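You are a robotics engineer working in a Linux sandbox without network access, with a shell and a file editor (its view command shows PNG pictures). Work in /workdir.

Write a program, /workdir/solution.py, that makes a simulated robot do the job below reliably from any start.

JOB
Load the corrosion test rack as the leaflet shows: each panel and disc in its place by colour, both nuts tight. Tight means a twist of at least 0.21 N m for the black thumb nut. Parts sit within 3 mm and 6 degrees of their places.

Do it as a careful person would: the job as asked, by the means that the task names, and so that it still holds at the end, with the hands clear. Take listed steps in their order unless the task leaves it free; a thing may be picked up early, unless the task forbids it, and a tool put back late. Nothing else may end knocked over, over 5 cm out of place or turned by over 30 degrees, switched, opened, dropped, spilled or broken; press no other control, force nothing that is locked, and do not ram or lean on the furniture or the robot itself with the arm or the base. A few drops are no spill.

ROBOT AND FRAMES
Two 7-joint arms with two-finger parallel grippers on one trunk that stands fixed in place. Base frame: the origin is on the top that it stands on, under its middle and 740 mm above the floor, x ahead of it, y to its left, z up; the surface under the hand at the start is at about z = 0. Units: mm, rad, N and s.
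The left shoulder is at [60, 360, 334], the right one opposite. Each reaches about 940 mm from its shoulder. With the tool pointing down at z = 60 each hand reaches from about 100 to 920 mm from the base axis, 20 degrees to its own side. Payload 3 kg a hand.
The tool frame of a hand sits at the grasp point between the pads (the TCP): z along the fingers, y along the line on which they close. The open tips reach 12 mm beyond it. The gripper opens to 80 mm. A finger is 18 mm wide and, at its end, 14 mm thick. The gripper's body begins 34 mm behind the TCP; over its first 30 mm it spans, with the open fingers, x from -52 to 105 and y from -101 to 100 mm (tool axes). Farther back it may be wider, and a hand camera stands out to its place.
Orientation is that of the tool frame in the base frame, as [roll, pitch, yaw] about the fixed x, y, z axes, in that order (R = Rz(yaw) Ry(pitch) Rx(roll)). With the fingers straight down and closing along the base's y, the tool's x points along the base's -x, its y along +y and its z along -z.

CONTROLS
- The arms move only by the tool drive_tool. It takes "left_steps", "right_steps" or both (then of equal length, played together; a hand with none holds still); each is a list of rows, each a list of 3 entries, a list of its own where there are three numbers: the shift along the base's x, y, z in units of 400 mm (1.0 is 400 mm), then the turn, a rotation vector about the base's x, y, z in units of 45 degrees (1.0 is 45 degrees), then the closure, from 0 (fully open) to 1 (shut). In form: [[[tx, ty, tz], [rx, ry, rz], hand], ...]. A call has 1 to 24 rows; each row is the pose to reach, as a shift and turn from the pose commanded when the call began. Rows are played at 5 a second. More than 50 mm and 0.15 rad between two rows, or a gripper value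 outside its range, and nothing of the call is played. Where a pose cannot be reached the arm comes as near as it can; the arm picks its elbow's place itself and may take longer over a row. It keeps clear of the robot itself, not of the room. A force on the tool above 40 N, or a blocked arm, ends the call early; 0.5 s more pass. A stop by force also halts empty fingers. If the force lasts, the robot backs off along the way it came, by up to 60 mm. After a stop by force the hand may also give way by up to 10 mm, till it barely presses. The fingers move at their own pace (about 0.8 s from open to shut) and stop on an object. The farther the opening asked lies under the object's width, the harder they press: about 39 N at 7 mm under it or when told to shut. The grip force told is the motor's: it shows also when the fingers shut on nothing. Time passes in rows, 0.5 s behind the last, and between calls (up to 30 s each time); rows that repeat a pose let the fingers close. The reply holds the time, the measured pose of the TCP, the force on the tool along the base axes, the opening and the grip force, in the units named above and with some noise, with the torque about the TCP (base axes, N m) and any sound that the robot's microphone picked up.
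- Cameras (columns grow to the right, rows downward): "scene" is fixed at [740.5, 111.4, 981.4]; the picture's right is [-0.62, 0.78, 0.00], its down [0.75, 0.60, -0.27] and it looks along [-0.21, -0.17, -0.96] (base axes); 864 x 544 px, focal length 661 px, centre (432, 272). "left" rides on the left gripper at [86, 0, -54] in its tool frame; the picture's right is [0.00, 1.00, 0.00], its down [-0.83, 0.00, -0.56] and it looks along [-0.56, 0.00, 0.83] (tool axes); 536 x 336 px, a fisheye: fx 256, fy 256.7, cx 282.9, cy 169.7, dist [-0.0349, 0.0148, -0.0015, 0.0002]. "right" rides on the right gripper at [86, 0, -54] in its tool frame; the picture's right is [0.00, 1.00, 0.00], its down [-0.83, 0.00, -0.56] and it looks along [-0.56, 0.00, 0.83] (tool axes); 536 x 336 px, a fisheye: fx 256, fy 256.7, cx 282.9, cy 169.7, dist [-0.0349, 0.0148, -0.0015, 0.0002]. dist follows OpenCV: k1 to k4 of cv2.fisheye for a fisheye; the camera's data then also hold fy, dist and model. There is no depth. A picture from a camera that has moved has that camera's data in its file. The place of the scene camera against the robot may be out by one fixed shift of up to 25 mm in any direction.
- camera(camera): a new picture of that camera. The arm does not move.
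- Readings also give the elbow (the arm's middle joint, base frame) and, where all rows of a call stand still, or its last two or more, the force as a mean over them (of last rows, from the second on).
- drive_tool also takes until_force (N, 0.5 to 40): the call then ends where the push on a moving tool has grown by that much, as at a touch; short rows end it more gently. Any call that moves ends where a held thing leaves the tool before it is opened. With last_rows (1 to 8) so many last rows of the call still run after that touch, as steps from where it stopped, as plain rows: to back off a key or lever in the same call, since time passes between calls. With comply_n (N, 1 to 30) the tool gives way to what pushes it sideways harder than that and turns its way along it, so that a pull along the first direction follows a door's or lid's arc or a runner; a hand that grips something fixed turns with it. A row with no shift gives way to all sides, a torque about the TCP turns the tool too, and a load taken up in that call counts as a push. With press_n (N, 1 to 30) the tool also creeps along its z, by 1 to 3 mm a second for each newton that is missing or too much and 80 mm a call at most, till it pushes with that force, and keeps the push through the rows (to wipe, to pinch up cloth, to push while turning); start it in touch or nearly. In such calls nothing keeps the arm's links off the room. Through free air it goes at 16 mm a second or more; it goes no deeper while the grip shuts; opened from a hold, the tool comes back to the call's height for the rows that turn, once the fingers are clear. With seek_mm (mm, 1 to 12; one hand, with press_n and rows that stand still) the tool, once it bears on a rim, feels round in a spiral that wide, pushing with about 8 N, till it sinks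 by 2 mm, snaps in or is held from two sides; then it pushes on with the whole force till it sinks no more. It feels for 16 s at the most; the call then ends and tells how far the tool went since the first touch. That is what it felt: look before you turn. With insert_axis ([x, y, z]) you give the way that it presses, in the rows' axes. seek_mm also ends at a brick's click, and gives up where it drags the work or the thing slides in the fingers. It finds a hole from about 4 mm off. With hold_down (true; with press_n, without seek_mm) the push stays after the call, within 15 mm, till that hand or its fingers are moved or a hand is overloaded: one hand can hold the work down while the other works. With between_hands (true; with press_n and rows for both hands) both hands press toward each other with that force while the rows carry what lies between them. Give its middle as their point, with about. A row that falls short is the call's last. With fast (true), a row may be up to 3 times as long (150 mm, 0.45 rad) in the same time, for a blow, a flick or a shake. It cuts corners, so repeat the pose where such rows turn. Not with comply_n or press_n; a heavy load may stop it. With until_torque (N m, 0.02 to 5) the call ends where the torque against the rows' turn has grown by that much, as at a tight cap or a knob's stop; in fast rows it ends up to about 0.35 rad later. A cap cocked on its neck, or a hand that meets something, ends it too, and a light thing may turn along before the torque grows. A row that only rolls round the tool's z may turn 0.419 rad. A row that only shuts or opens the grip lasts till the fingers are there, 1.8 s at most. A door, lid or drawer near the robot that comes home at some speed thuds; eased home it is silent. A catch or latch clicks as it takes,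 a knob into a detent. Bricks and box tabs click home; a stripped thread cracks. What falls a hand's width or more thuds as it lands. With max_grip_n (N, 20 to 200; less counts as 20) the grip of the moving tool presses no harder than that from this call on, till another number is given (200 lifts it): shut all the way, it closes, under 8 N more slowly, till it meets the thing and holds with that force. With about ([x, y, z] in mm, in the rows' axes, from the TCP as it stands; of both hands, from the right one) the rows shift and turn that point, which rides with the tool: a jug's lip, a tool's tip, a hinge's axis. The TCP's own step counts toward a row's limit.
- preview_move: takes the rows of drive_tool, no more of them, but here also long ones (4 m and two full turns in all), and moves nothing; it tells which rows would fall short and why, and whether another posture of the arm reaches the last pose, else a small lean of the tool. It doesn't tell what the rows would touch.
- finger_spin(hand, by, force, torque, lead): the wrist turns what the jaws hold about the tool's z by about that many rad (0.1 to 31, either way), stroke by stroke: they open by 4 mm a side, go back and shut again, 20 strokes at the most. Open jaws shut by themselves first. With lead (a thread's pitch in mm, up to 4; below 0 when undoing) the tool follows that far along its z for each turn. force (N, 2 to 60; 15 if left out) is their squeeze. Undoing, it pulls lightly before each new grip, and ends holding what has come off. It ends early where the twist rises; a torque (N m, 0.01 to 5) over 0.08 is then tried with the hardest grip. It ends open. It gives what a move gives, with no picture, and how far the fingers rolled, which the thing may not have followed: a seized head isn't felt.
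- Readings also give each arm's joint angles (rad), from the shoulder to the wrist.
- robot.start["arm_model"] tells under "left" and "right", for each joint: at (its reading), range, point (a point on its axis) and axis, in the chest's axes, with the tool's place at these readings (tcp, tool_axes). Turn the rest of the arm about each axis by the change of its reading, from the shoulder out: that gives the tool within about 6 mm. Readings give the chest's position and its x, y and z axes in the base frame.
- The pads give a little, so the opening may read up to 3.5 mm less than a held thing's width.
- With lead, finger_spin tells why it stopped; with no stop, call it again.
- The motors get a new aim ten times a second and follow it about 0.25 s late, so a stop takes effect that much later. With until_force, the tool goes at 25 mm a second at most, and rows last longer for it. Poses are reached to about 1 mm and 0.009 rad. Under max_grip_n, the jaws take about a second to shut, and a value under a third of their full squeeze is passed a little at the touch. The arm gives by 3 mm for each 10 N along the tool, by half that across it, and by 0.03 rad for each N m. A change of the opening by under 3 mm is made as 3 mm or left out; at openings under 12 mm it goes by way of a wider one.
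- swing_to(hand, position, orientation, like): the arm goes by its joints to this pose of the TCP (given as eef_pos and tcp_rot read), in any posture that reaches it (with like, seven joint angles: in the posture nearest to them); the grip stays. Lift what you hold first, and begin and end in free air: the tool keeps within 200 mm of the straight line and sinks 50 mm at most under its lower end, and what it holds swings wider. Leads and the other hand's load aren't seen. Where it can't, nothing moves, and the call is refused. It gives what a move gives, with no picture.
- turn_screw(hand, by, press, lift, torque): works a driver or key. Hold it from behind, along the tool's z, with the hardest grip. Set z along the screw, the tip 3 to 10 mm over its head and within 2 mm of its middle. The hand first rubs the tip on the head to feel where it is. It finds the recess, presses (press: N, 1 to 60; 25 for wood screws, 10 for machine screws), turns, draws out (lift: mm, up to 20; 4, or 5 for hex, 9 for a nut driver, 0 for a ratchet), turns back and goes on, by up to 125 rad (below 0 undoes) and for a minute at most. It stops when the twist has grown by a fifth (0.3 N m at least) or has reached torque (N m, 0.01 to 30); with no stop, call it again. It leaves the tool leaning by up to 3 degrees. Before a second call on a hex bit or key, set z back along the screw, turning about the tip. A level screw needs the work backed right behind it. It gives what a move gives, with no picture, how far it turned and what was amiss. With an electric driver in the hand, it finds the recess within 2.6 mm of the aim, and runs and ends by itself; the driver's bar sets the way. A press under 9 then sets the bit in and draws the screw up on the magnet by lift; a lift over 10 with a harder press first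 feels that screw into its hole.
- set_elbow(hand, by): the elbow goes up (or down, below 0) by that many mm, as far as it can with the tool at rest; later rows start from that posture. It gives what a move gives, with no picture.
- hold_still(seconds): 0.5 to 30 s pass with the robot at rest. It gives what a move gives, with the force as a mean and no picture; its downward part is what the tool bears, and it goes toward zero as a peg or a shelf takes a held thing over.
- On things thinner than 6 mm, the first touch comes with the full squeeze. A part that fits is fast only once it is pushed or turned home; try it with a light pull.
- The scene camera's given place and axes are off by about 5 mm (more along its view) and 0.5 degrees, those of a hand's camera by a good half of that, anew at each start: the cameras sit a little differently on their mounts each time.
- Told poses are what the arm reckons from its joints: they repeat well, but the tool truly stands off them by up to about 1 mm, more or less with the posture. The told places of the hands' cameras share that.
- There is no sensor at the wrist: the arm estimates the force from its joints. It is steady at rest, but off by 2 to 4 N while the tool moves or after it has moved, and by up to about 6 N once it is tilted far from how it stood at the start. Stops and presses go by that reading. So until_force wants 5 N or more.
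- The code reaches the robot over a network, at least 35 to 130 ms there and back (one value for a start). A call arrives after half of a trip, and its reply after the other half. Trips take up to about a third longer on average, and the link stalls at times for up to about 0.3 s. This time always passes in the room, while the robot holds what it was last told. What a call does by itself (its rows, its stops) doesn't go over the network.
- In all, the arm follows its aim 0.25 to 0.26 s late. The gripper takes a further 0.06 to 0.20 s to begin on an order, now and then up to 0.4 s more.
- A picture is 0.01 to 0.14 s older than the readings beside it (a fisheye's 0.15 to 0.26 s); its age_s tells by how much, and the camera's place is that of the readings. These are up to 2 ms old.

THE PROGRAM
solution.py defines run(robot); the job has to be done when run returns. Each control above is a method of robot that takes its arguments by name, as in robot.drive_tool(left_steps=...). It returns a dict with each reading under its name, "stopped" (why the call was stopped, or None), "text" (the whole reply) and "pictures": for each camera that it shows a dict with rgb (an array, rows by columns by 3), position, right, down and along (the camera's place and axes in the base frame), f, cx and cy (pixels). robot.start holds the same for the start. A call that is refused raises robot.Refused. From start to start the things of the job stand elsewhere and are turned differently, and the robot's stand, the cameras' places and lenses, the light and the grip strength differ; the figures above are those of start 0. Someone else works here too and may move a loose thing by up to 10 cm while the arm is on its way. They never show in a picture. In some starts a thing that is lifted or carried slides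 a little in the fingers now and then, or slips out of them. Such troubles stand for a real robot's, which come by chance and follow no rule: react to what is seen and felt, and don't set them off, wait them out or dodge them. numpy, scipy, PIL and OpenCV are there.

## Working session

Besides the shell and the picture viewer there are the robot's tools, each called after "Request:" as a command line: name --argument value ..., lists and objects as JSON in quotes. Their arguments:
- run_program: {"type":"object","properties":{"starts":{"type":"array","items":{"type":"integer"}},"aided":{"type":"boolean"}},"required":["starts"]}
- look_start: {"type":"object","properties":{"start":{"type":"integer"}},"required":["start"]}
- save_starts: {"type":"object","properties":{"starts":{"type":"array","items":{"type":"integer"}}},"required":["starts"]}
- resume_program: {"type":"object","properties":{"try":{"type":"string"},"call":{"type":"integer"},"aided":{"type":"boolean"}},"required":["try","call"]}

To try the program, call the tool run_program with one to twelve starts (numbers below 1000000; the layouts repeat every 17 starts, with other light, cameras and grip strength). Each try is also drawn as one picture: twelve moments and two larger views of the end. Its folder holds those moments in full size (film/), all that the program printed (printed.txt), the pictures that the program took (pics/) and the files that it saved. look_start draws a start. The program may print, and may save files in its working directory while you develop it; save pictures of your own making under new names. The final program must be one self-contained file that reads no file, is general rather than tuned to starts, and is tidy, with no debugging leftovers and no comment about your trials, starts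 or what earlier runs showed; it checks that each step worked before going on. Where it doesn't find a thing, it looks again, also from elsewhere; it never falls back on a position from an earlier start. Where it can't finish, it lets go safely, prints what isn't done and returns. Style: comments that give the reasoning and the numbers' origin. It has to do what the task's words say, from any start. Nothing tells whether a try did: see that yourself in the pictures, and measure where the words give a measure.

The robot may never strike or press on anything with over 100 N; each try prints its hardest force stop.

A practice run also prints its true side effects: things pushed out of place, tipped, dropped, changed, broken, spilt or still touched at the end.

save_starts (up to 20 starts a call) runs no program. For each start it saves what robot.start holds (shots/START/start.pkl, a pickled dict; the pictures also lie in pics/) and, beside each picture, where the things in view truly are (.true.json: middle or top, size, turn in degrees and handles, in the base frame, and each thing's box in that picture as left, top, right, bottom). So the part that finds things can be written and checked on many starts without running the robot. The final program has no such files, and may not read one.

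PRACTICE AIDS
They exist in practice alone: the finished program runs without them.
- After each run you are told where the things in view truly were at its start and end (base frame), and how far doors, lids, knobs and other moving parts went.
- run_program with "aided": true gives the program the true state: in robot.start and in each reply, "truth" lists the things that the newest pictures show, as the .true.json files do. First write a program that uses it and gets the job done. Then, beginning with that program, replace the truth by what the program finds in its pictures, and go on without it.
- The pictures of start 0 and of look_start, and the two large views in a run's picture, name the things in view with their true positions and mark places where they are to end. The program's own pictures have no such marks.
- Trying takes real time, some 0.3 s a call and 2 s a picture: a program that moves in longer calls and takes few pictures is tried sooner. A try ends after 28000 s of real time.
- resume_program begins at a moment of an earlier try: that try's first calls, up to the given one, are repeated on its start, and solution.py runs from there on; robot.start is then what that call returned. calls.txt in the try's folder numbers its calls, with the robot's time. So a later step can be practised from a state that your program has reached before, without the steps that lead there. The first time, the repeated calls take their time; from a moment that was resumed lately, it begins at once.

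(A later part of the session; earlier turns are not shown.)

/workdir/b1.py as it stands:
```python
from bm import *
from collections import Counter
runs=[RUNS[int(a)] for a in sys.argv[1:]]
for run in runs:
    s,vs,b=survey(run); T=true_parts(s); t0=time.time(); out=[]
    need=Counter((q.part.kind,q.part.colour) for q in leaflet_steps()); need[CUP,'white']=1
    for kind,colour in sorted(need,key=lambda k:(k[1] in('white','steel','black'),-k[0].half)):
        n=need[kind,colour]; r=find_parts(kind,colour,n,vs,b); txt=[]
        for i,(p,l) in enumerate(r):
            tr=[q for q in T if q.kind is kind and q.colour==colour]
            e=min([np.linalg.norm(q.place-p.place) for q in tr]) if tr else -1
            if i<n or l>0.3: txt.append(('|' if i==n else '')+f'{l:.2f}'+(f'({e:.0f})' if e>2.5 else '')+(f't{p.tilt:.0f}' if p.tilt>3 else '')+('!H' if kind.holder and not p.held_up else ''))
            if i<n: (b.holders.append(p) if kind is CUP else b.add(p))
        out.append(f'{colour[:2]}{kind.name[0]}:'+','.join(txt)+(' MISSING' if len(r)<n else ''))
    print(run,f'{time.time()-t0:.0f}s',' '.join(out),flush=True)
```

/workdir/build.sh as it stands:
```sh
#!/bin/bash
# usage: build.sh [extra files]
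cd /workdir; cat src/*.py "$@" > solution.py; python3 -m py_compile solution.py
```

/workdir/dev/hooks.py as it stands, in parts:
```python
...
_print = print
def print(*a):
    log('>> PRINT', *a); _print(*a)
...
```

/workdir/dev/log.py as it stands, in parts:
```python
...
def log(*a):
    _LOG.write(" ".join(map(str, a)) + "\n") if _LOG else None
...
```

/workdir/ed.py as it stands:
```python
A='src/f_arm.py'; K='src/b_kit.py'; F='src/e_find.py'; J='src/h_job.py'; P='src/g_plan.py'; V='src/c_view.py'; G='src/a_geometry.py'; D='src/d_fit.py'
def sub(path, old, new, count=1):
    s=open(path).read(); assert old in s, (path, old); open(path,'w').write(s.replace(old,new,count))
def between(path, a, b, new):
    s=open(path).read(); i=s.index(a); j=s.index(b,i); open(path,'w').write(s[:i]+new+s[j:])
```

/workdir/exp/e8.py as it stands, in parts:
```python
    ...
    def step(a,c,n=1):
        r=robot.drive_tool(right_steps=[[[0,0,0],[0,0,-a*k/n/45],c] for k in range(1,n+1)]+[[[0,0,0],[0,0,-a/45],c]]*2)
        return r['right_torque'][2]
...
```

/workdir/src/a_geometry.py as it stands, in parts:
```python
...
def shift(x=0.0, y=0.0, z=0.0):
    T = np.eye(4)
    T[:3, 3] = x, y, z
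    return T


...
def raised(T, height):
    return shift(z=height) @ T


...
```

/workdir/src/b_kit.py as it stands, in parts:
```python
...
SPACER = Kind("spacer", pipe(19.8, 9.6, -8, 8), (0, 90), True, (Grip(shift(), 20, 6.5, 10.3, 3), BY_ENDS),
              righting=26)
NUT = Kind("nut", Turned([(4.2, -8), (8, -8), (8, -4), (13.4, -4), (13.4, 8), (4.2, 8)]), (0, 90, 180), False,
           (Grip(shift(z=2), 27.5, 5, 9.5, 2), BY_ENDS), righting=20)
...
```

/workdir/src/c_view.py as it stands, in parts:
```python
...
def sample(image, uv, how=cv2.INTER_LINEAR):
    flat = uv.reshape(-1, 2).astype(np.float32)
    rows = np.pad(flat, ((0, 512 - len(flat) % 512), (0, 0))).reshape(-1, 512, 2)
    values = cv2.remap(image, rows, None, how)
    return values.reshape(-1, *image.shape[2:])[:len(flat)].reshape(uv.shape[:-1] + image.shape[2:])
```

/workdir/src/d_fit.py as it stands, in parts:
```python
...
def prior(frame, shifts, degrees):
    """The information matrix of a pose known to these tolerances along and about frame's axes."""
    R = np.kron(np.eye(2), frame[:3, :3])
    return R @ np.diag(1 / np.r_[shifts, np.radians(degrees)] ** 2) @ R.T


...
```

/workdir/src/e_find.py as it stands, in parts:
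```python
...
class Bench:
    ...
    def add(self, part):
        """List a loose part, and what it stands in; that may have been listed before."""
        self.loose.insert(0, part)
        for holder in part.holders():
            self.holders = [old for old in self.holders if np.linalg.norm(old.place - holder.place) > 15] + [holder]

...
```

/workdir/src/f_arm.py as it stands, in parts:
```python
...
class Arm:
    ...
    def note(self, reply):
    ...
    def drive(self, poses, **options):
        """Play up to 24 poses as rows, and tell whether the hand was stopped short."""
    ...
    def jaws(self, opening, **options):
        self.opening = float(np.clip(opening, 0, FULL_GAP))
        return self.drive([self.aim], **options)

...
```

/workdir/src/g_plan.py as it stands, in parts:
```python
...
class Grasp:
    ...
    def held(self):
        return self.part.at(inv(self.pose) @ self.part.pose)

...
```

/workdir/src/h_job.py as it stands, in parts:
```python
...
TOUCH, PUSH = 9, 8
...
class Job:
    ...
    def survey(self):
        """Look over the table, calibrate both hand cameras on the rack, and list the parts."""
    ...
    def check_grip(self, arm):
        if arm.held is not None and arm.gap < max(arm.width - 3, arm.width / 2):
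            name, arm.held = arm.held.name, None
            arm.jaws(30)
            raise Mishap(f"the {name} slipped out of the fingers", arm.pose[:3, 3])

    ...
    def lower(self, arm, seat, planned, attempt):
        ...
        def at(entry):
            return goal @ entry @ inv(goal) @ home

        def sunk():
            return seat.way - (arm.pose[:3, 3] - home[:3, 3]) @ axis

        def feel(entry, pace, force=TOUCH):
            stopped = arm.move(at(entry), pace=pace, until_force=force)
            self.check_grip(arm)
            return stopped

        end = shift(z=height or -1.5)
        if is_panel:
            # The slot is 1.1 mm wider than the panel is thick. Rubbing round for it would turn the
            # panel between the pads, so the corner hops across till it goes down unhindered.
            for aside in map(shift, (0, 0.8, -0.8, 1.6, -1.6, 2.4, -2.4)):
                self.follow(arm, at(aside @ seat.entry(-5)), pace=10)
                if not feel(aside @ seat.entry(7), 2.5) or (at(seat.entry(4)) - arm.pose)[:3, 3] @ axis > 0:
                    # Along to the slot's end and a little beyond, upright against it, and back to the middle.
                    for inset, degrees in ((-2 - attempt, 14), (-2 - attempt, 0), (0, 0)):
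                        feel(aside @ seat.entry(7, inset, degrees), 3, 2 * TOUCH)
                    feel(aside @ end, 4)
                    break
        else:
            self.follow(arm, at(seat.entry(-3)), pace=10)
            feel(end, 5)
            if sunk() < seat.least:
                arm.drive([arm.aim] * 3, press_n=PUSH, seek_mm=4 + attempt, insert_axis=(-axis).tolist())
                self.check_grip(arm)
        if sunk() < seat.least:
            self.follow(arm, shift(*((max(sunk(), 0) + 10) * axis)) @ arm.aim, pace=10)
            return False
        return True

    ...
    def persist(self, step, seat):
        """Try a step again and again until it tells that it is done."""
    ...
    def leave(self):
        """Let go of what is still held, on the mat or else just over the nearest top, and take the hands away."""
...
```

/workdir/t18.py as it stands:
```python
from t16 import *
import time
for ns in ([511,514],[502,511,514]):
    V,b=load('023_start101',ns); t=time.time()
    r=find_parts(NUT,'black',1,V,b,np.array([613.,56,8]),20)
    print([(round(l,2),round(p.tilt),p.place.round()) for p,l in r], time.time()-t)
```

```bash
cd /workdir && cat src/d_fit.py; sed -n 1,220p src/a_geometry.py
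```

```text
# ---------------------------------------------------------------- fitting shapes to pictures

def prior(frame, shifts, degrees):
    """The information matrix of a pose known to these tolerances along and about frame's axes."""
    R = np.kron(np.eye(2), frame[:3, :3])
    return R @ np.diag(1 / np.r_[shifts, np.radians(degrees)] ** 2) @ R.T


def fit(thing, views, known, others=(), reaches=(3, 3, 2, 2, 1.5, 1.5), around=None):
    """The thing moved onto its edges in the views, held to the pose around by known."""
    around = thing.pose if around is None else around
    for n, reach in enumerate(reaches):
        if n % 3 == 0:
            outlines = [view.outline(thing, others) for view in views]
            outlines = [(apply(inv(thing.pose), P), normals) for P, normals in outlines]
        H, g = known.copy(), known @ twist_to(thing.pose, around)
        for view, (P, normals) in zip(views, outlines):
            dH, dg = view.evidence(apply(thing.pose, P), normals, thing.place, reach)
            H, g = H + dH, g + dg
        thing = thing.at(nudge(thing.pose, np.linalg.solve(H, g)))
    return thing


def slide(thing, views, shifts, others=(), slack=0.0):
    """The thing at that of the shifts where the views support its edges best, and that support.

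    Edges count that lie about slack (mm) off.
    """
    total, count = np.zeros(len(shifts)), 0
    for view in views:
        blur = min((1.0, 1.6, 2.5, 4.0), key=lambda b: abs(b - slack / view.pixel_size(thing.place)))
        P, normals = view.outline(thing, others, spacing=3.0 * blur)
        keep = slice(None, None, 1 + len(P) // 250)
        P, normals = P[keep], normals[keep]
        if len(P):
            total += view.support(P + shifts[:, None], normals, blur).sum(1)
            count += len(P)
    best = total.argmax()
    return thing.at(shift(*shifts[best]) @ thing.pose), total[best] / (count + 8)


def cover(part, views, shifts, others=()):
    """The part at that of the shifts where it covers its colour best, and how well.

    That is the share of its silhouette that has the colour, less the share of what lies just round it.
    """
    sums = np.zeros((2, len(shifts), 2))
    for view in views:
        *zones, size = view.silhouette(part, others)
        for total, P in zip(sums, zones):
            total += size * sample(view.tint(part.colour), view.project(P + shifts[:, None])).sum(1)
    # The constants stand for a third of a small silhouette, so that a mere glimpse proves nothing.
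    within, beyond = sums[..., 0] / (sums[..., 1] + [[300], [150]])
    best = (within - beyond).argmax()
    return part.at(shift(*shifts[best]) @ part.pose), within[best] - beyond[best]


def grid(reach, step, heights=(0,)):
    side = np.arange(-np.floor(reach / step), np.floor(reach / step) + 1) * step
    return np.array(list(itertools.product(side, side, heights)), float)


def agreement(thing, views, others=()):
    return slide(thing, views, np.zeros((1, 3)), others)[1]


def calibrate(rack, views, others=()):
    """The camera's true seat on the hand (as a correction to the told one), and the rack.

    The views show the rack from different sides, so an error of the seat moves it differently
    in each. The task gives that error as about 3 mm and 0.3 degrees; twice that is allowed.
    """
    mount = np.eye(4)
    level = prior(np.eye(4), (50, 50, 1.0), (0.1, 0.1, 20))
    seat = prior(np.eye(4), (6, 6, 6), (0.6, 0.6, 0.6))
    # Each told pose is off by some tenths of a millimetre of its own, which caps a view's weight.
    wobble = inv(prior(np.eye(4), (0.3, 0.3, 0.3), (0.06, 0.06, 0.06)))
    flat = levelled(rack.pose)
    for n in range(2):
        seen = []
        for view in views:
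            view.pose = view.told @ mount
            near = slide(rack, [view], grid(9, 1.5, (-4, 0, 4)), others)[0] if n == 0 else rack
            near = fit(near, [view], prior(np.eye(4), (5, 5, 5), (1, 1, 2)), others)
            P, normals = view.outline(near, others)
            seen.append((near.pose, view.evidence(P, normals, near.place, 1.5)[0]))
        H, g = np.zeros((12, 12)), np.zeros(12)
        H[:6, :6], g[:6] = level, level @ twist_to(rack.pose, flat)
        H[6:, 6:], g[6:] = seat, seat @ twist_to(mount, np.eye(4))
        for view, (pose, weight) in zip(views, seen):
            weight = inv(inv(weight + 1e-6 * np.eye(6)) + wobble)
            # A camera truly moved by a twist shows the rack moved by the opposite one.
            effect = [twist_to(rack.pose, view.pose @ nudge(np.eye(4), -1e-4 * e) @ inv(view.pose) @ rack.pose) / 1e-4
                      for e in np.eye(6)]
            J = np.hstack([np.eye(6), np.array(effect).T])
            H, g = H + J.T @ weight @ J, g + J.T @ weight @ twist_to(rack.pose, pose)
        step = np.linalg.solve(H, g)
        rack, mount = rack.at(nudge(rack.pose, step[:6])), mount @ nudge(np.eye(4), step[6:])
    for view in views:
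        view.pose = view.told @ mount
    return mount, rack
import copy
import itertools
from collections import Counter
from contextlib import suppress
from dataclasses import dataclass
from functools import cached_property
from operator import itemgetter

import cv2
import numpy as np
from scipy.spatial.transform import Rotation

X, Y, Z = np.eye(3)


# ---------------------------------------------------------------- frames

def shift(x=0.0, y=0.0, z=0.0):
    T = np.eye(4)
    T[:3, 3] = x, y, z
    return T


def turn(axis, degrees):
    T = np.eye(4)
    T[:3, :3] = Rotation.from_rotvec(unit(axis) * np.radians(degrees)).as_matrix()
    return T


def raised(T, height):
    return shift(z=height) @ T


def unit(v):
    v = np.asarray(v, float)
    return v / np.maximum(np.linalg.norm(v, axis=-1, keepdims=True), 1e-12)


def inv(T):
    return np.linalg.inv(T)


def apply(T, points):
    return np.asarray(points, float) @ T[:3, :3].T + T[:3, 3]


def nudge(T, twist):
    """T shifted by twist[:3] and turned about its own origin by twist[3:] (base axes)."""
    moved = T.copy()
    moved[:3, :3] = Rotation.from_rotvec(twist[3:]).as_matrix() @ T[:3, :3]
    moved[:3, 3] += twist[:3]
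    return moved


def twist_to(A, B):
    """The twist that nudges A onto B."""
    return np.r_[B[:3, 3] - A[:3, 3], Rotation.from_matrix(B[:3, :3] @ A[:3, :3].T).as_rotvec()]


def angle(a, b):
    return np.degrees(np.arccos(np.clip(unit(a) @ unit(b), -1, 1)))


def heading(v):
    return np.degrees(np.arctan2(v[1], v[0]))


def levelled(T):
    """The pose flat on the table that comes nearest to T."""
    return shift(*T[:2, 3]) @ turn(Z, heading(T[:3, 0]))


def spaced(a, b, step):
    """Points between a and b, about step apart, the ends left out."""
    a, b = np.asarray(a, float), np.asarray(b, float)
    n = max(1, int(round(np.linalg.norm(b - a) / step)))
    return a + (b - a) * ((np.arange(n) + 0.5) / n)[:, None]


# ---------------------------------------------------------------- solids

class Block:
    """A box about its middle; with only_top, just the rim of its top face shows."""

    def __init__(self, size, at=None, only_top=False):
        self.half = np.array(size, float) / 2
        self.at = np.eye(4) if at is None else at
        self.low, self.high = -self.half, self.half
        self.only_top = only_top

    def distance(self, columns):
        q = np.abs(columns) - self.half[:, None]
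        return np.linalg.norm(np.maximum(q, 0), axis=0) + np.minimum(q.max(axis=0), 0)

    def edges(self, eye, step):
        points, tangents = [], []
        for k, sa, sb in itertools.product(range(3), (-1, 1), (-1, 1)):
            start = np.roll([-1, sa, sb], k) * self.half
            end = np.roll([1, sa, sb], k) * self.half
            if self.only_top and min(start[2], end[2]) < 0:
                continue
            line = spaced(start, end, step)
            points.append(line)
            tangents.append(np.tile(np.eye(3)[k], (len(line), 1)))
        return np.vstack(points), np.vstack(tangents)

    def skin(self, step):
        axes = [np.linspace(-h, h, int(np.ceil(2 * h / step)) + 1) for h in self.half]
        grid = np.stack(np.meshgrid(*axes), -1).reshape(-1, 3)
        return grid[self.distance(grid.T) > -1e-6]


class Turned:
    """A solid of revolution about z; outline lists the (radius, z) corners of its section."""

    def __init__(self, outline, at=None):
        self.a = np.array(outline, float)
        self.b = np.roll(self.a, -1, axis=0)
        self.at = np.eye(4) if at is None else at
        r = self.a[:, 0].max()
        self.low = np.array([-r, -r, self.a[:, 1].min()])
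        self.high = np.array([r, r, self.a[:, 1].max()])
        self.faces = [(a, b) for a, b in zip(self.a, self.b) if a[0] > 0 or b[0] > 0]

    def distance(self, columns):
        r, z = np.hypot(*columns[:2]), columns[2]
        nearest, inside = np.full(r.shape, np.inf), np.zeros(r.shape, bool)
        for (r0, z0), (r1, z1) in self.faces:
            dr, dz = r1 - r0, z1 - z0
            t = np.clip(((r - r0) * dr + (z - z0) * dz) / (dr * dr + dz * dz), 0, 1)
            nearest = np.minimum(nearest, np.hypot(r - r0 - t * dr, z - z0 - t * dz))
            if dz:
                inside ^= ((z0 > z) != (z1 > z)) & (r < r0 + (z - z0) * dr / dz)
        return np.where(inside, -nearest, nearest)

    @staticmethod
    def ring(r, z, step):
        n = max(12, int(2 * np.pi * r / step))
        a = np.arange(n) * 2 * np.pi / n
        return (np.c_[r * np.cos(a), r * np.sin(a), np.full(n, z)],
                np.c_[-np.sin(a), np.cos(a), np.zeros(n)])

    def edges(self, eye, step):
        """The rims, and the lines along which the eye's rays graze a face."""
        found = [self.ring(r, z, step) for r, z in self.a if r > 0]
        for (r0, z0), (r1, z1) in self.faces:
            if z0 == z1:
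                continue
            cosine = (r0 + (eye[2] - z0) * (r1 - r0) / (z1 - z0)) / max(np.hypot(*eye[:2]), 1e-6)
            if abs(cosine) >= 1:
                continue
            for side in (-1, 1):
                a = np.arctan2(eye[1], eye[0]) + side * np.arccos(cosine)
                out = np.array([np.cos(a), np.sin(a), 0])
                start, end = r0 * out + z0 * Z, r1 * out + z1 * Z
                line = spaced(start, end, step)
                found.append((line, np.tile(unit(end - start), (len(line), 1))))
        return np.vstack([f[0] for f in found]), np.vstack([f[1] for f in found])

    def skin(self, step):
        return np.vstack([self.ring(r, z, step)[0] for a, b in self.faces for r, z in spaced(a, b, step)])


def pipe(outer, inner, low, high, at=None):
    """A straight pipe by its diameters; a rod where inner is 0."""
    return Turned([(inner / 2, low), (outer / 2, low), (outer / 2, high), (inner / 2, high)], at)


class Thing:
    """Solids that move together. Fits use the edges of those in shown."""

    def __init__(self, name, solids, pose=None, shown=None):
        self.name, self.solids = name, solids
        self.pose = np.eye(4) if pose is None else pose
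        self.shown = solids if shown is None else shown

    @property
    def place(self):
        return self.pose[:3, 3]

    @property
    def axis(self):
        return self.pose[:3, 2]

    def at(self, pose):
        moved = copy.copy(self)
        moved.pose = pose
        return moved

    def distance(self, P, within=30.0):
        return distance([self], P, within)

    def edges(self, eye, step):
        points, tangents = [], []
        for solid in self.shown:
            T = self.pose @ solid.at
            P, D = solid.edges(apply(inv(T), eye), step)
            points.append(apply(T, P))
            tangents.append(D @ T[:3, :3].T)
        return np.vstack(points), np.vstack(tangents)

    def skin(self, step):
        return np.vstack([apply(self.pose @ s.at, s.skin(step)) for s in self.solids])


def distance(things, P, within=30.0):
    """Signed distance of the points from the nearest of the things, capped at within."""
    columns = np.asarray(P, float).reshape(-1, 3).T.copy()
    nearest = np.full(columns.shape[1], float(within))
    low, high = columns.min(1, initial=np.inf) - within, columns.max(1, initial=-np.inf) + within
    for thing in things:
        for solid in thing.solids:
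            T = thing.pose @ solid.at
            R, origin = T[:3, :3], T[:3, 3:]
            middle, span = R @ (solid.low + solid.high) / 2 + T[:3, 3], np.abs(R) @ (solid.high - solid.low) / 2
            if (middle + span > low).all() and (middle - span < high).all():
                near = np.flatnonzero((np.abs(columns - middle[:, None]) < (span + within)[:, None]).all(0))
                if len(near):
                    nearest[near] = np.minimum(nearest[near], solid.distance(R.T @ (columns[:, near] - origin)))
    return nearest.reshape(np.shape(P)[:-1])
```

```bash
cd /workdir && python3 - <<'E'
from ed import *
sub(D,'''    around = thing.pose if around is None else around
''','''    around = thing.pose if around is None else around
    if isinstance(thing.solids[0], Turned):
        # No picture shows how a round thing is turned about its axis, so that stays as it is.
        known = known + prior(around, [np.inf] * 3, (np.inf, np.inf, 0.05))
''')
sub(J,'''        end = shift(z=height or -1.5)
''','''        def seek(width):
            arm.drive([arm.aim] * 3, press_n=PUSH, seek_mm=width, insert_axis=(-axis).tolist())
            self.check_grip(arm)

        end = shift(z=height or -1.5)
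''')
sub(J,'''                arm.drive([arm.aim] * 3, press_n=PUSH, seek_mm=4 + attempt, insert_axis=(-axis).tolist())
                self.check_grip(arm)
''','''                seek(4 + attempt)
            # A stud widens 21 mm under its tip. A disc tips off that step by itself, a spacer may stay on it.
            if seat.part.kind is SPACER and seat.least < sunk() < 25:
                seek(2)
''')
E
grep -n "around=" src/*.py; cat > dev/drops.py <<'E'


# practice only: every part is dropped once on its way, to exercise the recoveries
import random
_drop = {'armed': None, 'done': set()}
_rng = random.Random()
_pick0, _drive0, _run0 = Job.pick, Arm.drive, Job.run
def _pick(job, part, seat):
    r = _pick0(job, part, seat)
    if r and seat.name not in _drop['done'] and seat is job.todo[0]:
        _drop['done'].add(seat.name); _drop['armed'] = r[0]
    return r
def _drive(arm, poses, **options):
    if _drop['armed'] is arm and arm.held is not None and len(poses) > 6 and not options:
        _drop['armed'] = None
        k = _rng.randint(2, min(8, len(poses) - 3))
        rows = arm.rows(poses[:k + 2])
        for row in rows[k - 1:]: row[2] = float(1 - min(80, arm.width + 14) / 80)
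        arm.note(arm.robot.drive_tool(**{arm.side + '_steps': rows})); arm.aim = arm.pose
        log('>> DROPPED', arm.held.name, arm.pose[:3, 3])
        arm.robot.hold_still(seconds=1)
        arm.jaws(0)
        return True
    return _drive0(arm, poses, **options)
Job.pick, Arm.drive = _pick, _drive
_check0 = Job.check_seat
Job.tighten = lambda job, arm, seat: None
Job.check_seat = lambda job, arm, seat: None if seat.part.kind is NUT else _check0(job, arm, seat)
def _run1(job):
    _rng.seed(int(abs(job.arms[0].pose[0, 3]) * 10))
    job.survey()
    job.persist(job.make_room, job.todo[0])
    T = job.todo
    order = [T[i] for i in ORDER]
    job.todo = order + [s for s in T if s not in order]
    _drop['done'] |= {T[i].name for i in SPARED(_rng)}
    for seat in order:
        try:
            job.persist(job.fill, seat); _print('ok', seat.name, round(job.robot.t)); log('>> OK', seat.name)
            job.bench.fitted.append(seat.settled if seat.part.kind is not NUT else seat.part.at(raised(seat.part.pose, 8)))
        except (Hopeless, job.robot.Refused) as e:
            print('HOPELESS', seat.name, e)
            job.leave()
        job.done.append(job.todo.pop(0))
Job.run = _run1
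ORDER = [0, 1, 2, 3, 4, 5, 16, 18, 19]
SPARED = lambda rng: rng.sample(range(4), 2)
E
./build.sh dev/log.py dev/hooks.py dev/drops.py; python3 t18.py; python3 b1.py 3
```

```text
src/d_fit.py:11:def fit(thing, views, known, others=(), reaches=(3, 3, 2, 2, 1.5, 1.5), around=None):
[(np.float64(0.67), 40, array([613.,  56.,  12.]))] 1.8200018405914307
[(np.float64(0.64), 41, array([613.,  56.,  12.]))] 2.719083547592163
009_start38 90s rep:0.68 blp:0.66 grp:0.59 orf:0.70 cod:0.75,0.72 brd:0.77,0.76 wht:0.54 whp:0.56 whc:0.68 whs:0.69,0.63,0.60,0.58,0.57,0.55 bln:0.79,0.75,|0.43t90,0.37t90,0.34t90,0.33t90 std:0.78,0.77
```

```bash
cd /workdir && python3 - <<'E'
from ed import *
sub(D,'''1.5, 1.5), around=None):
    """The thing moved onto its edges in the views, held to the pose around by known."""
    around = thing.pose if around is None else around
''','''1.5, 1.5)):
    """The thing moved onto its edges in the views, held to its present pose by known."""
    around = thing.pose
''')
E
./build.sh dev/log.py dev/hooks.py dev/drops.py
```

```text
(no output)
```

Request:
run_program --starts '[204,205,206,207,208,209,210]' --aided true

```text
start 204: the program ran to its end; ended at 1571 s after 1412 calls; force stops 0; side effects: none; picture: runs/027_start204/film.png
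truly, at the start (base frame, mm): steel disc middle [465.0, -246.0, 20.0], turned 90.0 degrees; nylon spacer middle [400.0, -402.0, 8.0], turned -45.0 degrees; copper disc middle [390.0, -312.0, 20.0], turned 90.0 degrees; nylon spacer middle [548.0, -297.0, 16.0], turned -133.0 degrees; brass disc middle [390.0, -180.0, 20.0], turned 90.0 degrees; nylon spacer middle [651.0, -318.0, 16.0], turned -135.0 degrees; steel disc middle [465.0, -312.0, 20.0], turned 90.0 degrees; nylon spacer middle [579.0, -349.0, 16.0], turned -101.0 degrees; copper disc middle [465.0, -180.0, 20.0], turned 90.0 degrees; nylon spacer middle [684.0, -247.0, 9.0], turned -86.0 degrees; brass disc middle [390.0, -246.0, 20.0], turned 90.0 degrees; nylon spacer middle [585.0, -242.0, 16.0], turned 155.0 degrees; red scribed panel middle [385.0, 300.0, 48.0], turned 90.0 degrees; white scribed panel middle [460.0, 215.0, 48.0], turned 90.0 degrees; blue scribed panel middle [385.0, 215.0, 48.0], turned 90.0 degrees; green scribed panel middle [460.0, 300.0, 48.0], turned 90.0 degrees
truly, at the end (base frame, mm): steel disc middle [467.0, -234.0, 20.0], turned 95.0 degrees; nylon spacer middle [400.0, -402.0, 8.0], turned -45.0 degrees; copper disc middle [499.0, -2.0, 41.0], turned -167.0 degrees; nylon spacer middle [548.0, -297.0, 16.0], turned -133.0 degrees; brass disc middle [390.0, -180.0, 20.0], turned 90.0 degrees; nylon spacer middle [651.0, -318.0, 16.0], turned -135.0 degrees; steel disc middle [499.0, -85.0, 41.0], turned 148.0 degrees; nylon spacer middle [579.0, -349.0, 16.0], turned -101.0 degrees; copper disc middle [465.0, -180.0, 20.0], turned 90.0 degrees; nylon spacer middle [684.0, -247.0, 9.0], turned -86.0 degrees; brass disc middle [390.0, -246.0, 20.0], turned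 90.0 degrees; nylon spacer middle [585.0, -242.0, 16.0], turned 155.0 degrees; red scribed panel middle [349.0, 141.0, 10.0], turned -173.0 degrees; white scribed panel middle [410.0, -22.0, 69.0], turned 90.0 degrees; blue scribed panel middle [410.0, 42.0, 69.0], turned 90.0 degrees; green scribed panel middle [320.0, 109.0, 7.0], turned -167.0 degrees
Trying again: the red panel slipped out of the fingers.
HOPELESS red panel in slot 1 no hand can take the red panel where it lies
ok white panel in slot 2 352
ok blue panel in slot 3 410
Trying again: the green panel slipped out of the fingers.
HOPELESS green panel in slot 4 no hand can take the green panel where it lies
Trying again: the steel disc slipped out of the fingers.
ok steel disc on stud 1 541
Trying again: the copper disc slipped out of the fingers.
Trying again: the jaws didn't shut on the copper disc.
Trying again: the jaws didn't shut on the copper disc.
ok copper disc on stud 2 670
Trying again: the black nut slipped out of the fingers.
Trying again: the jaws didn't shut on the black nut.
ok black nut on stud 1 774
Trying again: the white tube slipped out of the fingers.
ok tube in the socket 864
Trying again: the orange funnel slipped out of the fingers.
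Trying again: the fingers met something above the orange funnel.
Trying again: the fingers met something above the orange funnel.
Trying again: the fingers met something above the orange funnel.
Trying again: the fingers met something above the orange funnel.
Trying again: the fingers met something above the orange funnel.
Trying again: only ways to the orange funnel are left on which a hand was stopped.
Trying again: the fingers met something above the orange funnel.
Trying again: the fingers met something above the orange funnel.
Trying again: the fingers met something above the orange funnel.
Trying again: the fingers met something above the orange funnel.
HOPELESS funnel on the tube the funnel on the tube failed time and again

start 205: the program ran to its end; ended at 1181 s after 592 calls; force stops 0; side effects: none; picture: runs/027_start205/film.png
truly, at the start (base frame, mm): steel disc middle [573.0, -199.0, 20.0], turned 135.0 degrees; nylon spacer middle [590.0, -350.0, 8.0], turned -154.0 degrees; copper disc middle [567.0, -298.0, 20.0], turned 135.0 degrees; nylon spacer middle [645.0, -47.0, 16.0], turned 153.0 degrees; brass disc middle [474.0, -205.0, 20.0], turned 135.0 degrees; nylon spacer middle [722.0, -305.0, 8.0], turned 141.0 degrees; steel disc middle [620.0, -245.0, 20.0], turned 135.0 degrees; nylon spacer middle [678.0, -2.0, 8.0], turned 56.0 degrees; copper disc middle [527.0, -152.0, 20.0], turned 135.0 degrees; nylon spacer middle [696.0, -59.0, 16.0], turned 111.0 degrees; brass disc middle [520.0, -252.0, 20.0], turned 135.0 degrees; nylon spacer middle [724.0, -181.0, 16.0], turned 132.0 degrees; red scribed panel middle [131.0, 131.0, 48.0], turned 135.0 degrees; white scribed panel middle [244.0, 124.0, 48.0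], turned 135.0 degrees; blue scribed panel middle [191.0, 71.0, 48.0], turned 135.0 degrees; green scribed panel middle [184.0, 184.0, 48.0], turned 135.0 degrees
truly, at the end (base frame, mm): steel disc middle [484.0, -61.0, 41.0], turned -180.0 degrees; nylon spacer middle [590.0, -350.0, 8.0], turned -154.0 degrees; copper disc middle [425.0, -2.0, 41.0], turned 153.0 degrees; nylon spacer middle [645.0, -47.0, 16.0], turned 153.0 degrees; brass disc middle [474.0, -205.0, 20.0], turned 135.0 degrees; nylon spacer middle [722.0, -305.0, 8.0], turned 141.0 degrees; steel disc middle [620.0, -245.0, 20.0], turned 135.0 degrees; nylon spacer middle [678.0, -2.0, 8.0], turned 56.0 degrees; copper disc middle [527.0, -152.0, 20.0], turned 135.0 degrees; nylon spacer middle [696.0, -59.0, 16.0], turned 111.0 degrees; brass disc middle [520.0, -252.0, 20.0], turned 135.0 degrees; nylon spacer middle [724.0, -181.0, 16.0], turned 132.0 degrees; red scribed panel middle [168.0, 146.0, 10.0], turned -136.0 degrees; white scribed panel middle [376.0, -80.0, 69.0], turned 135.0 degrees; blue scribed panel middle [331.0, -34.0, 69.0], turned 135.0 degrees; green scribed panel middle [190.0, 125.0, 13.0], turned -140.0 degrees
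Trying again: the red panel slipped out of the fingers.
HOPELESS red panel in slot 1 no hand can take the red panel where it lies
ok white panel in slot 2 371
ok blue panel in slot 3 414
Trying again: the green panel slipped out of the fingers.
HOPELESS green panel in slot 4 no hand can take the green panel where it lies
Trying again: the steel disc slipped out of the fingers.
ok steel disc on stud 1 561
Trying again: the copper disc slipped out of the fingers.
Trying again: the copper disc slipped out of the fingers.
ok copper disc on stud 2 650
Trying again: the black nut slipped out of the fingers.
Trying again: the black nut slipped out of the fingers.
ok black nut on stud 1 797
Trying again: the white tube slipped out of the fingers.
ok tube in the socket 903
Trying again: the orange funnel slipped out of the fingers.
Trying again: the orange funnel didn't stay where it was put.
ok funnel on the tube 1176

start 206: the program ran to its end; ended at 1050 s after 557 calls; force stops 0; side effects: none; picture: runs/027_start206/film.png
truly, at the start (base frame, mm): steel disc middle [573.0, -199.0, 20.0], turned 135.0 degrees; nylon spacer middle [736.0, -334.0, 8.0], turned 82.0 degrees; copper disc middle [567.0, -298.0, 20.0], turned 135.0 degrees; nylon spacer middle [586.0, -117.0, 16.0], turned -54.0 degrees; brass disc middle [474.0, -205.0, 20.0], turned 135.0 degrees; nylon spacer middle [742.0, -264.0, 8.0], turned -141.0 degrees; steel disc middle [620.0, -245.0, 20.0], turned 135.0 degrees; nylon spacer middle [721.0, -87.0, 16.0], turned -78.0 degrees; copper disc middle [527.0, -152.0, 20.0], turned 135.0 degrees; nylon spacer middle [654.0, -1.0, 16.0], turned -155.0 degrees; brass disc middle [520.0, -252.0, 20.0], turned 135.0 degrees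; nylon spacer middle [736.0, -204.0, 8.0], turned 49.0 degrees; red scribed panel middle [131.0, 131.0, 48.0], turned 135.0 degrees; white scribed panel middle [244.0, 124.0, 48.0], turned 135.0 degrees; blue scribed panel middle [191.0, 71.0, 48.0], turned 135.0 degrees; green scribed panel middle [184.0, 184.0, 48.0], turned 135.0 degrees
truly, at the end (base frame, mm): steel disc middle [484.0, -61.0, 41.0], turned 178.0 degrees; nylon spacer middle [736.0, -334.0, 8.0], turned 82.0 degrees; copper disc middle [426.0, -2.0, 41.0], turned -149.0 degrees; nylon spacer middle [586.0, -117.0, 16.0], turned -54.0 degrees; brass disc middle [477.0, -202.0, 22.0], turned 130.0 degrees; nylon spacer middle [742.0, -264.0, 8.0], turned -141.0 degrees; steel disc middle [620.0, -245.0, 20.0], turned 135.0 degrees; nylon spacer middle [721.0, -87.0, 16.0], turned -78.0 degrees; copper disc middle [527.0, -152.0, 20.0], turned 135.0 degrees; nylon spacer middle [654.0, -1.0, 16.0], turned -155.0 degrees; brass disc middle [528.0, -213.0, 11.0], turned -147.0 degrees; nylon spacer middle [736.0, -204.0, 8.0], turned 49.0 degrees; red scribed panel middle [144.0, 125.0, 50.0], turned 125.0 degrees; white scribed panel middle [377.0, -80.0, 69.0], turned 135.0 degrees; blue scribed panel middle [594.0, 17.0, 10.0], turned 97.0 degrees; green scribed panel middle [212.0, 223.0, 19.0], turned 146.0 degrees
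Trying again: the red panel slipped out of the fingers.
HOPELESS red panel in slot 1 no hand can take the red panel where it lies
Trying again: the white panel slipped out of the fingers.
ok white panel in slot 2 452
Trying again: the blue panel in slot 3 won't go in.
HOPELESS blue panel in slot 3 no hand can take the blue panel where it lies
Trying again: the green panel slipped out of the fingers.
HOPELESS green panel in slot 4 no hand can take the green panel where it lies
Trying again: the steel disc slipped out of the fingers.
ok steel disc on stud 1 708
Trying again: the copper disc slipped out of the fingers.
Trying again: the copper disc doesn't lie as was thought.
ok copper disc on stud 2 787
Trying again: the black nut slipped out of the fingers.
ok black nut on stud 1 854
Trying again: the white tube slipped out of the fingers.
ok tube in the socket 946
Trying again: the orange funnel slipped out of the fingers.
ok funnel on the tube 1045

start 207: the program ran to its end; ended at 1156 s after 548 calls; force stops 0; side effects: none; picture: runs/027_start207/film.png
truly, at the start (base frame, mm): steel disc middle [465.0, -446.0, 20.0], turned 90.0 degrees; nylon spacer middle [548.0, -542.0, 16.0], turned 126.0 degrees; copper disc middle [390.0, -512.0, 20.0], turned 90.0 degrees; nylon spacer middle [608.0, -562.0, 8.0], turned -19.0 degrees; brass disc middle [390.0, -380.0, 20.0], turned 90.0 degrees; nylon spacer middle [461.0, -627.0, 8.0], turned -66.0 degrees; steel disc middle [465.0, -512.0, 20.0], turned 90.0 degrees; nylon spacer middle [625.0, -457.0, 16.0], turned -9.0 degrees; copper disc middle [465.0, -380.0, 20.0], turned 90.0 degrees; nylon spacer middle [580.0, -607.0, 8.0], turned 86.0 degrees; brass disc middle [390.0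, -446.0, 20.0], turned 90.0 degrees; nylon spacer middle [515.0, -420.0, 16.0], turned 31.0 degrees; red scribed panel middle [385.0, 100.0, 48.0], turned 90.0 degrees; white scribed panel middle [460.0, 15.0, 48.0], turned 90.0 degrees; blue scribed panel middle [385.0, 15.0, 48.0], turned 90.0 degrees; green scribed panel middle [460.0, 100.0, 48.0], turned 90.0 degrees
truly, at the end (base frame, mm): steel disc middle [499.0, -285.0, 41.0], turned 151.0 degrees; nylon spacer middle [548.0, -542.0, 16.0], turned 126.0 degrees; copper disc middle [499.0, -202.0, 41.0], turned 169.0 degrees; nylon spacer middle [608.0, -562.0, 8.0], turned -19.0 degrees; brass disc middle [390.0, -380.0, 20.0], turned 90.0 degrees; nylon spacer middle [461.0, -627.0, 8.0], turned -66.0 degrees; steel disc middle [465.0, -512.0, 20.0], turned 90.0 degrees; nylon spacer middle [625.0, -457.0, 16.0], turned -9.0 degrees; copper disc middle [465.0, -380.0, 20.0], turned 90.0 degrees; nylon spacer middle [580.0, -607.0, 8.0], turned 86.0 degrees; brass disc middle [390.0, -446.0, 20.0], turned 90.0 degrees; nylon spacer middle [515.0, -420.0, 16.0], turned 31.0 degrees; red scribed panel middle [340.0, -61.0, 9.0], turned 91.0 degrees; white scribed panel middle [410.0, -223.0, 69.0], turned 90.0 degrees; blue scribed panel middle [410.0, -158.0, 69.0], turned 90.0 degrees; green scribed panel middle [410.0, -95.0, 69.0], turned -90.0 degrees
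Trying again: the red panel slipped out of the fingers.
HOPELESS red panel in slot 1 no hand can take the red panel where it lies
ok white panel in slot 2 352
ok blue panel in slot 3 409
Trying again: the green panel slipped out of the fingers.
ok green panel in slot 4 575
Trying again: the steel disc slipped out of the fingers.
ok steel disc on stud 1 631
Trying again: the copper disc slipped out of the fingers.
ok copper disc on stud 2 693
Trying again: the black nut slipped out of the fingers.
ok black nut on stud 1 751
Trying again: the white tube slipped out of the fingers.
ok tube in the socket 819
Trying again: the orange funnel slipped out of the fingers.
HOPELESS funnel on the tube no orange funnel is to be found

start 208: the program ran to its end; ended at 1004 s after 536 calls; force stops 0; side effects: none; picture: runs/027_start208/film.png
truly, at the start (base frame, mm): steel disc middle [465.0, -346.0, 20.0], turned 90.0 degrees; nylon spacer middle [384.0, -462.0, 8.0], turned 170.0 degrees; copper disc middle [390.0, -412.0, 20.0], turned 90.0 degrees; nylon spacer middle [648.0, -311.0, 16.0], turned 98.0 degrees; brass disc middle [390.0, -280.0, 20.0], turned 90.0 degrees; nylon spacer middle [561.0, -367.0, 16.0], turned 61.0 degrees; steel disc middle [465.0, -412.0, 20.0], turned 90.0 degrees; nylon spacer middle [653.0, -449.0, 16.0], turned 58.0 degrees; copper disc middle [465.0, -280.0, 20.0], turned 90.0 degrees; nylon spacer middle [393.0, -512.0, 8.0], turned 45.0 degrees; brass disc middle [390.0, -346.0, 20.0], turned 90.0 degrees; nylon spacer middle [453.0, -509.0, 8.0], turned 73.0 degrees; red scribed panel middle [385.0, 200.0, 48.0], turned 90.0 degrees; white scribed panel middle [460.0, 115.0, 48.0], turned 90.0 degrees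; blue scribed panel middle [385.0, 115.0, 48.0], turned 90.0 degrees; green scribed panel middle [460.0, 200.0, 48.0], turned 90.0 degrees
truly, at the end (base frame, mm): steel disc middle [499.0, -185.0, 41.0], turned 155.0 degrees; nylon spacer middle [384.0, -462.0, 8.0], turned 170.0 degrees; copper disc middle [536.0, -107.0, 29.0], turned 160.0 degrees; nylon spacer middle [648.0, -311.0, 16.0], turned 98.0 degrees; brass disc middle [390.0, -280.0, 20.0], turned 90.0 degrees; nylon spacer middle [561.0, -367.0, 16.0], turned 61.0 degrees; steel disc middle [476.0, -392.0, 17.0], turned 124.0 degrees; nylon spacer middle [653.0, -449.0, 16.0], turned 58.0 degrees; copper disc middle [499.0, -102.0, 41.0], turned 148.0 degrees; nylon spacer middle [393.0, -512.0, 8.0], turned 45.0 degrees; brass disc middle [395.0, -348.0, 22.0], turned 93.0 degrees; nylon spacer middle [453.0, -509.0, 8.0], turned 73.0 degrees; red scribed panel middle [410.0, -186.0, 69.0], turned -90.0 degrees; white scribed panel middle [410.0, -122.0, 69.0], turned 90.0 degrees; blue scribed panel middle [342.0, 153.0, 9.0], turned 8.0 degrees; green scribed panel middle [410.0, 6.0, 69.0], turned 90.0 degrees
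Trying again: the red panel slipped out of the fingers.
ok red panel in slot 1 366
ok white panel in slot 2 424
Trying again: the blue panel slipped out of the fingers.
HOPELESS blue panel in slot 3 no hand can take the blue panel where it lies
ok green panel in slot 4 536
Trying again: the steel disc slipped out of the fingers.
ok steel disc on stud 1 600
Trying again: the copper disc slipped out of the fingers.
Trying again: the copper disc slipped out of the fingers.
ok copper disc on stud 2 738
Trying again: the black nut slipped out of the fingers.
ok black nut on stud 1 796
Trying again: the white tube slipped out of the fingers.
ok tube in the socket 859
Trying again: the orange funnel slipped out of the fingers.
ok funnel on the tube 999

start 209: the program ran to its end; ended at 1861 s after 990 calls; force stops 2, the hardest at 48 N; side effects: none; picture: runs/027_start209/film.png
truly, at the start (base frame, mm): steel disc middle [573.0, -199.0, 20.0], turned 135.0 degrees; nylon spacer middle [727.0, -109.0, 16.0], turned -85.0 degrees; copper disc middle [567.0, -298.0, 20.0], turned 135.0 degrees; nylon spacer middle [450.0, -263.0, 8.0], turned 101.0 degrees; brass disc middle [474.0, -205.0, 20.0], turned 135.0 degrees; nylon spacer middle [736.0, -232.0, 8.0], turned -8.0 degrees; steel disc middle [620.0, -245.0, 20.0], turned 135.0 degrees; nylon spacer middle [619.0, 30.0, 16.0], turned -102.0 degrees; copper disc middle [527.0, -152.0, 20.0], turned 135.0 degrees; nylon spacer middle [701.0, -369.0, 8.0], turned -158.0 degrees; brass disc middle [520.0, -252.0, 20.0], turned 135.0 degrees; nylon spacer middle [653.0, -113.0, 16.0], turned -129.0 degrees; red scribed panel middle [131.0, 131.0, 48.0], turned 135.0 degrees; white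 scribed panel middle [244.0, 124.0, 48.0], turned 135.0 degrees; blue scribed panel middle [191.0, 71.0, 48.0], turned 135.0 degrees; green scribed panel middle [184.0, 184.0, 48.0], turned 135.0 degrees
truly, at the end (base frame, mm): steel disc middle [513.0, -105.0, 22.0], turned 168.0 degrees; nylon spacer middle [727.0, -109.0, 16.0], turned -85.0 degrees; copper disc middle [487.0, -137.0, 22.0], turned 170.0 degrees; nylon spacer middle [450.0, -263.0, 8.0], turned 101.0 degrees; brass disc middle [474.0, -205.0, 20.0], turned 135.0 degrees; nylon spacer middle [736.0, -232.0, 8.0], turned -8.0 degrees; steel disc middle [484.0, -61.0, 41.0], turned -160.0 degrees; nylon spacer middle [619.0, 30.0, 16.0], turned -102.0 degrees; copper disc middle [425.0, -2.0, 41.0], turned 140.0 degrees; nylon spacer middle [701.0, -369.0, 8.0], turned -158.0 degrees; brass disc middle [520.0, -252.0, 20.0], turned 135.0 degrees; nylon spacer middle [653.0, -113.0, 16.0], turned -129.0 degrees; red scribed panel middle [421.0, -124.0, 69.0], turned 135.0 degrees; white scribed panel middle [376.0, -80.0, 69.0], turned 135.0 degrees; blue scribed panel middle [297.0, -86.0, 10.0], turned -121.0 degrees; green scribed panel middle [285.0, 11.0, 69.0], turned 135.0 degrees
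Trying again: the red panel slipped out of the fingers.
ok red panel in slot 1 342
ok white panel in slot 2 389
Trying again: the blue panel slipped out of the fingers.
HOPELESS blue panel in slot 3 no hand can take the blue panel where it lies
Trying again: the left hand was stopped on its way.
Trying again: the fingers met something above the green panel.
ok green panel in slot 4 728
Trying again: the steel disc slipped out of the fingers.
ok steel disc on stud 1 806
Trying again: the copper disc slipped out of the fingers.
ok copper disc on stud 2 862
Trying again: the black nut slipped out of the fingers.
ok black nut on stud 1 948
Trying again: the white tube slipped out of the fingers.
Trying again: only ways to the white tube are left on which a hand was stopped.
HOPELESS tube in the socket no hand can take the white tube where it lies
Trying again: the orange funnel slipped out of the fingers.
Trying again: the funnel on the tube isn't home.
Trying again: the funnel on the tube isn't home.
Trying again: the funnel on the tube isn't home.
Trying again: the funnel on the tube isn't home.
Trying again: the funnel on the tube isn't home.
Trying again: the funnel on the tube isn't home.
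Trying again: the funnel on the tube isn't home.
Trying again: the funnel on the tube isn't home.
Trying again: the funnel on the tube isn't home.
Trying again: the funnel on the tube isn't home.
HOPELESS funnel on the tube the funnel on the tube failed time and again

start 210: the program ran to its end; ended at 2356 s after 1077 calls; force stops 0; side effects: none; picture: runs/027_start210/film.png
truly, at the start (base frame, mm): steel disc middle [465.0, -346.0, 20.0], turned 90.0 degrees; nylon spacer middle [638.0, -446.0, 16.0], turned 135.0 degrees; copper disc middle [390.0, -412.0, 20.0], turned 90.0 degrees; nylon spacer middle [622.0, -385.0, 16.0], turned 63.0 degrees; brass disc middle [390.0, -280.0, 20.0], turned 90.0 degrees; nylon spacer middle [630.0, -316.0, 16.0], turned -145.0 degrees; steel disc middle [465.0, -412.0, 20.0], turned 90.0 degrees; nylon spacer middle [412.0, -518.0, 8.0], turned -106.0 degrees; copper disc middle [465.0, -280.0, 20.0], turned 90.0 degrees; nylon spacer middle [643.0, -242.0, 16.0], turned 102.0 degrees; brass disc middle [390.0, -346.0, 20.0], turned 90.0 degrees; nylon spacer middle [553.0, -463.0, 8.0], turned 163.0 degrees; red scribed panel middle [385.0, 200.0, 48.0], turned 90.0 degrees; white scribed panel middle [460.0, 115.0, 48.0], turned 90.0 degrees; blue scribed panel middle [385.0, 115.0, 48.0], turned 90.0 degrees; green scribed panel middle [460.0, 200.0, 48.0], turned 90.0 degrees
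truly, at the end (base frame, mm): steel disc middle [499.0, -185.0, 41.0], turned 141.0 degrees; nylon spacer middle [638.0, -446.0, 16.0], turned 135.0 degrees; copper disc middle [416.0, -357.0, 19.0], turned 116.0 degrees; nylon spacer middle [622.0, -385.0, 16.0], turned 63.0 degrees; brass disc middle [390.0, -280.0, 20.0], turned 90.0 degrees; nylon spacer middle [630.0, -316.0, 16.0], turned -145.0 degrees; steel disc middle [465.0, -412.0, 20.0], turned 90.0 degrees; nylon spacer middle [412.0, -518.0, 8.0], turned -106.0 degrees; copper disc middle [499.0, -102.0, 41.0], turned 148.0 degrees; nylon spacer middle [643.0, -242.0, 16.0], turned 102.0 degrees; brass disc middle [394.0, -356.0, 21.0], turned 119.0 degrees; nylon spacer middle [553.0, -463.0, 8.0], turned 163.0 degrees; red scribed panel middle [387.0, 211.0, 54.0], turned 91.0 degrees; white scribed panel middle [410.0, -122.0, 69.0], turned 90.0 degrees; blue scribed panel middle [352.0, 24.0, 10.0], turned 177.0 degrees; green scribed panel middle [410.0, 6.0, 69.0], turned 90.0 degrees
Trying again: the red panel slipped out of the fingers.
Trying again: the red panel is no longer where it was.
Trying again: the red panel is no longer where it was.
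Trying again: the red panel is no longer where it was.
Trying again: the red panel is no longer where it was.
Trying again: the red panel is no longer where it was.
Trying again: the red panel is no longer where it was.
Trying again: the red panel is no longer where it was.
Trying again: the red panel is no longer where it was.
Trying again: the red panel is no longer where it was.
Trying again: the red panel is no longer where it was.
Trying again: the red panel is no longer where it was.
HOPELESS red panel in slot 1 the red panel in slot 1 failed time and again
ok white panel in slot 2 1434
Trying again: the blue panel slipped out of the fingers.
HOPELESS blue panel in slot 3 no hand can take the blue panel where it lies
ok green panel in slot 4 1547
Trying again: the steel disc slipped out of the fingers.
ok steel disc on stud 1 1611
Trying again: the copper disc slipped out of the fingers.
ok copper disc on stud 2 1680
Trying again: the black nut slipped out of the fingers.
Trying again: the black nut is no longer where it was.
ok black nut on stud 1 1793
Trying again: the white tube slipped out of the fingers.
HOPELESS tube in the socket no white tube is to be found
Trying again: the fingers met something above the orange funnel.
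Trying again: the fingers met something above the orange funnel.
Trying again: the orange funnel slipped out of the fingers.
Trying again: the funnel on the tube isn't home.
Trying again: only ways to the orange funnel are left on which a hand was stopped.
HOPELESS funnel on the tube no hand can take the orange funnel where it lies
```

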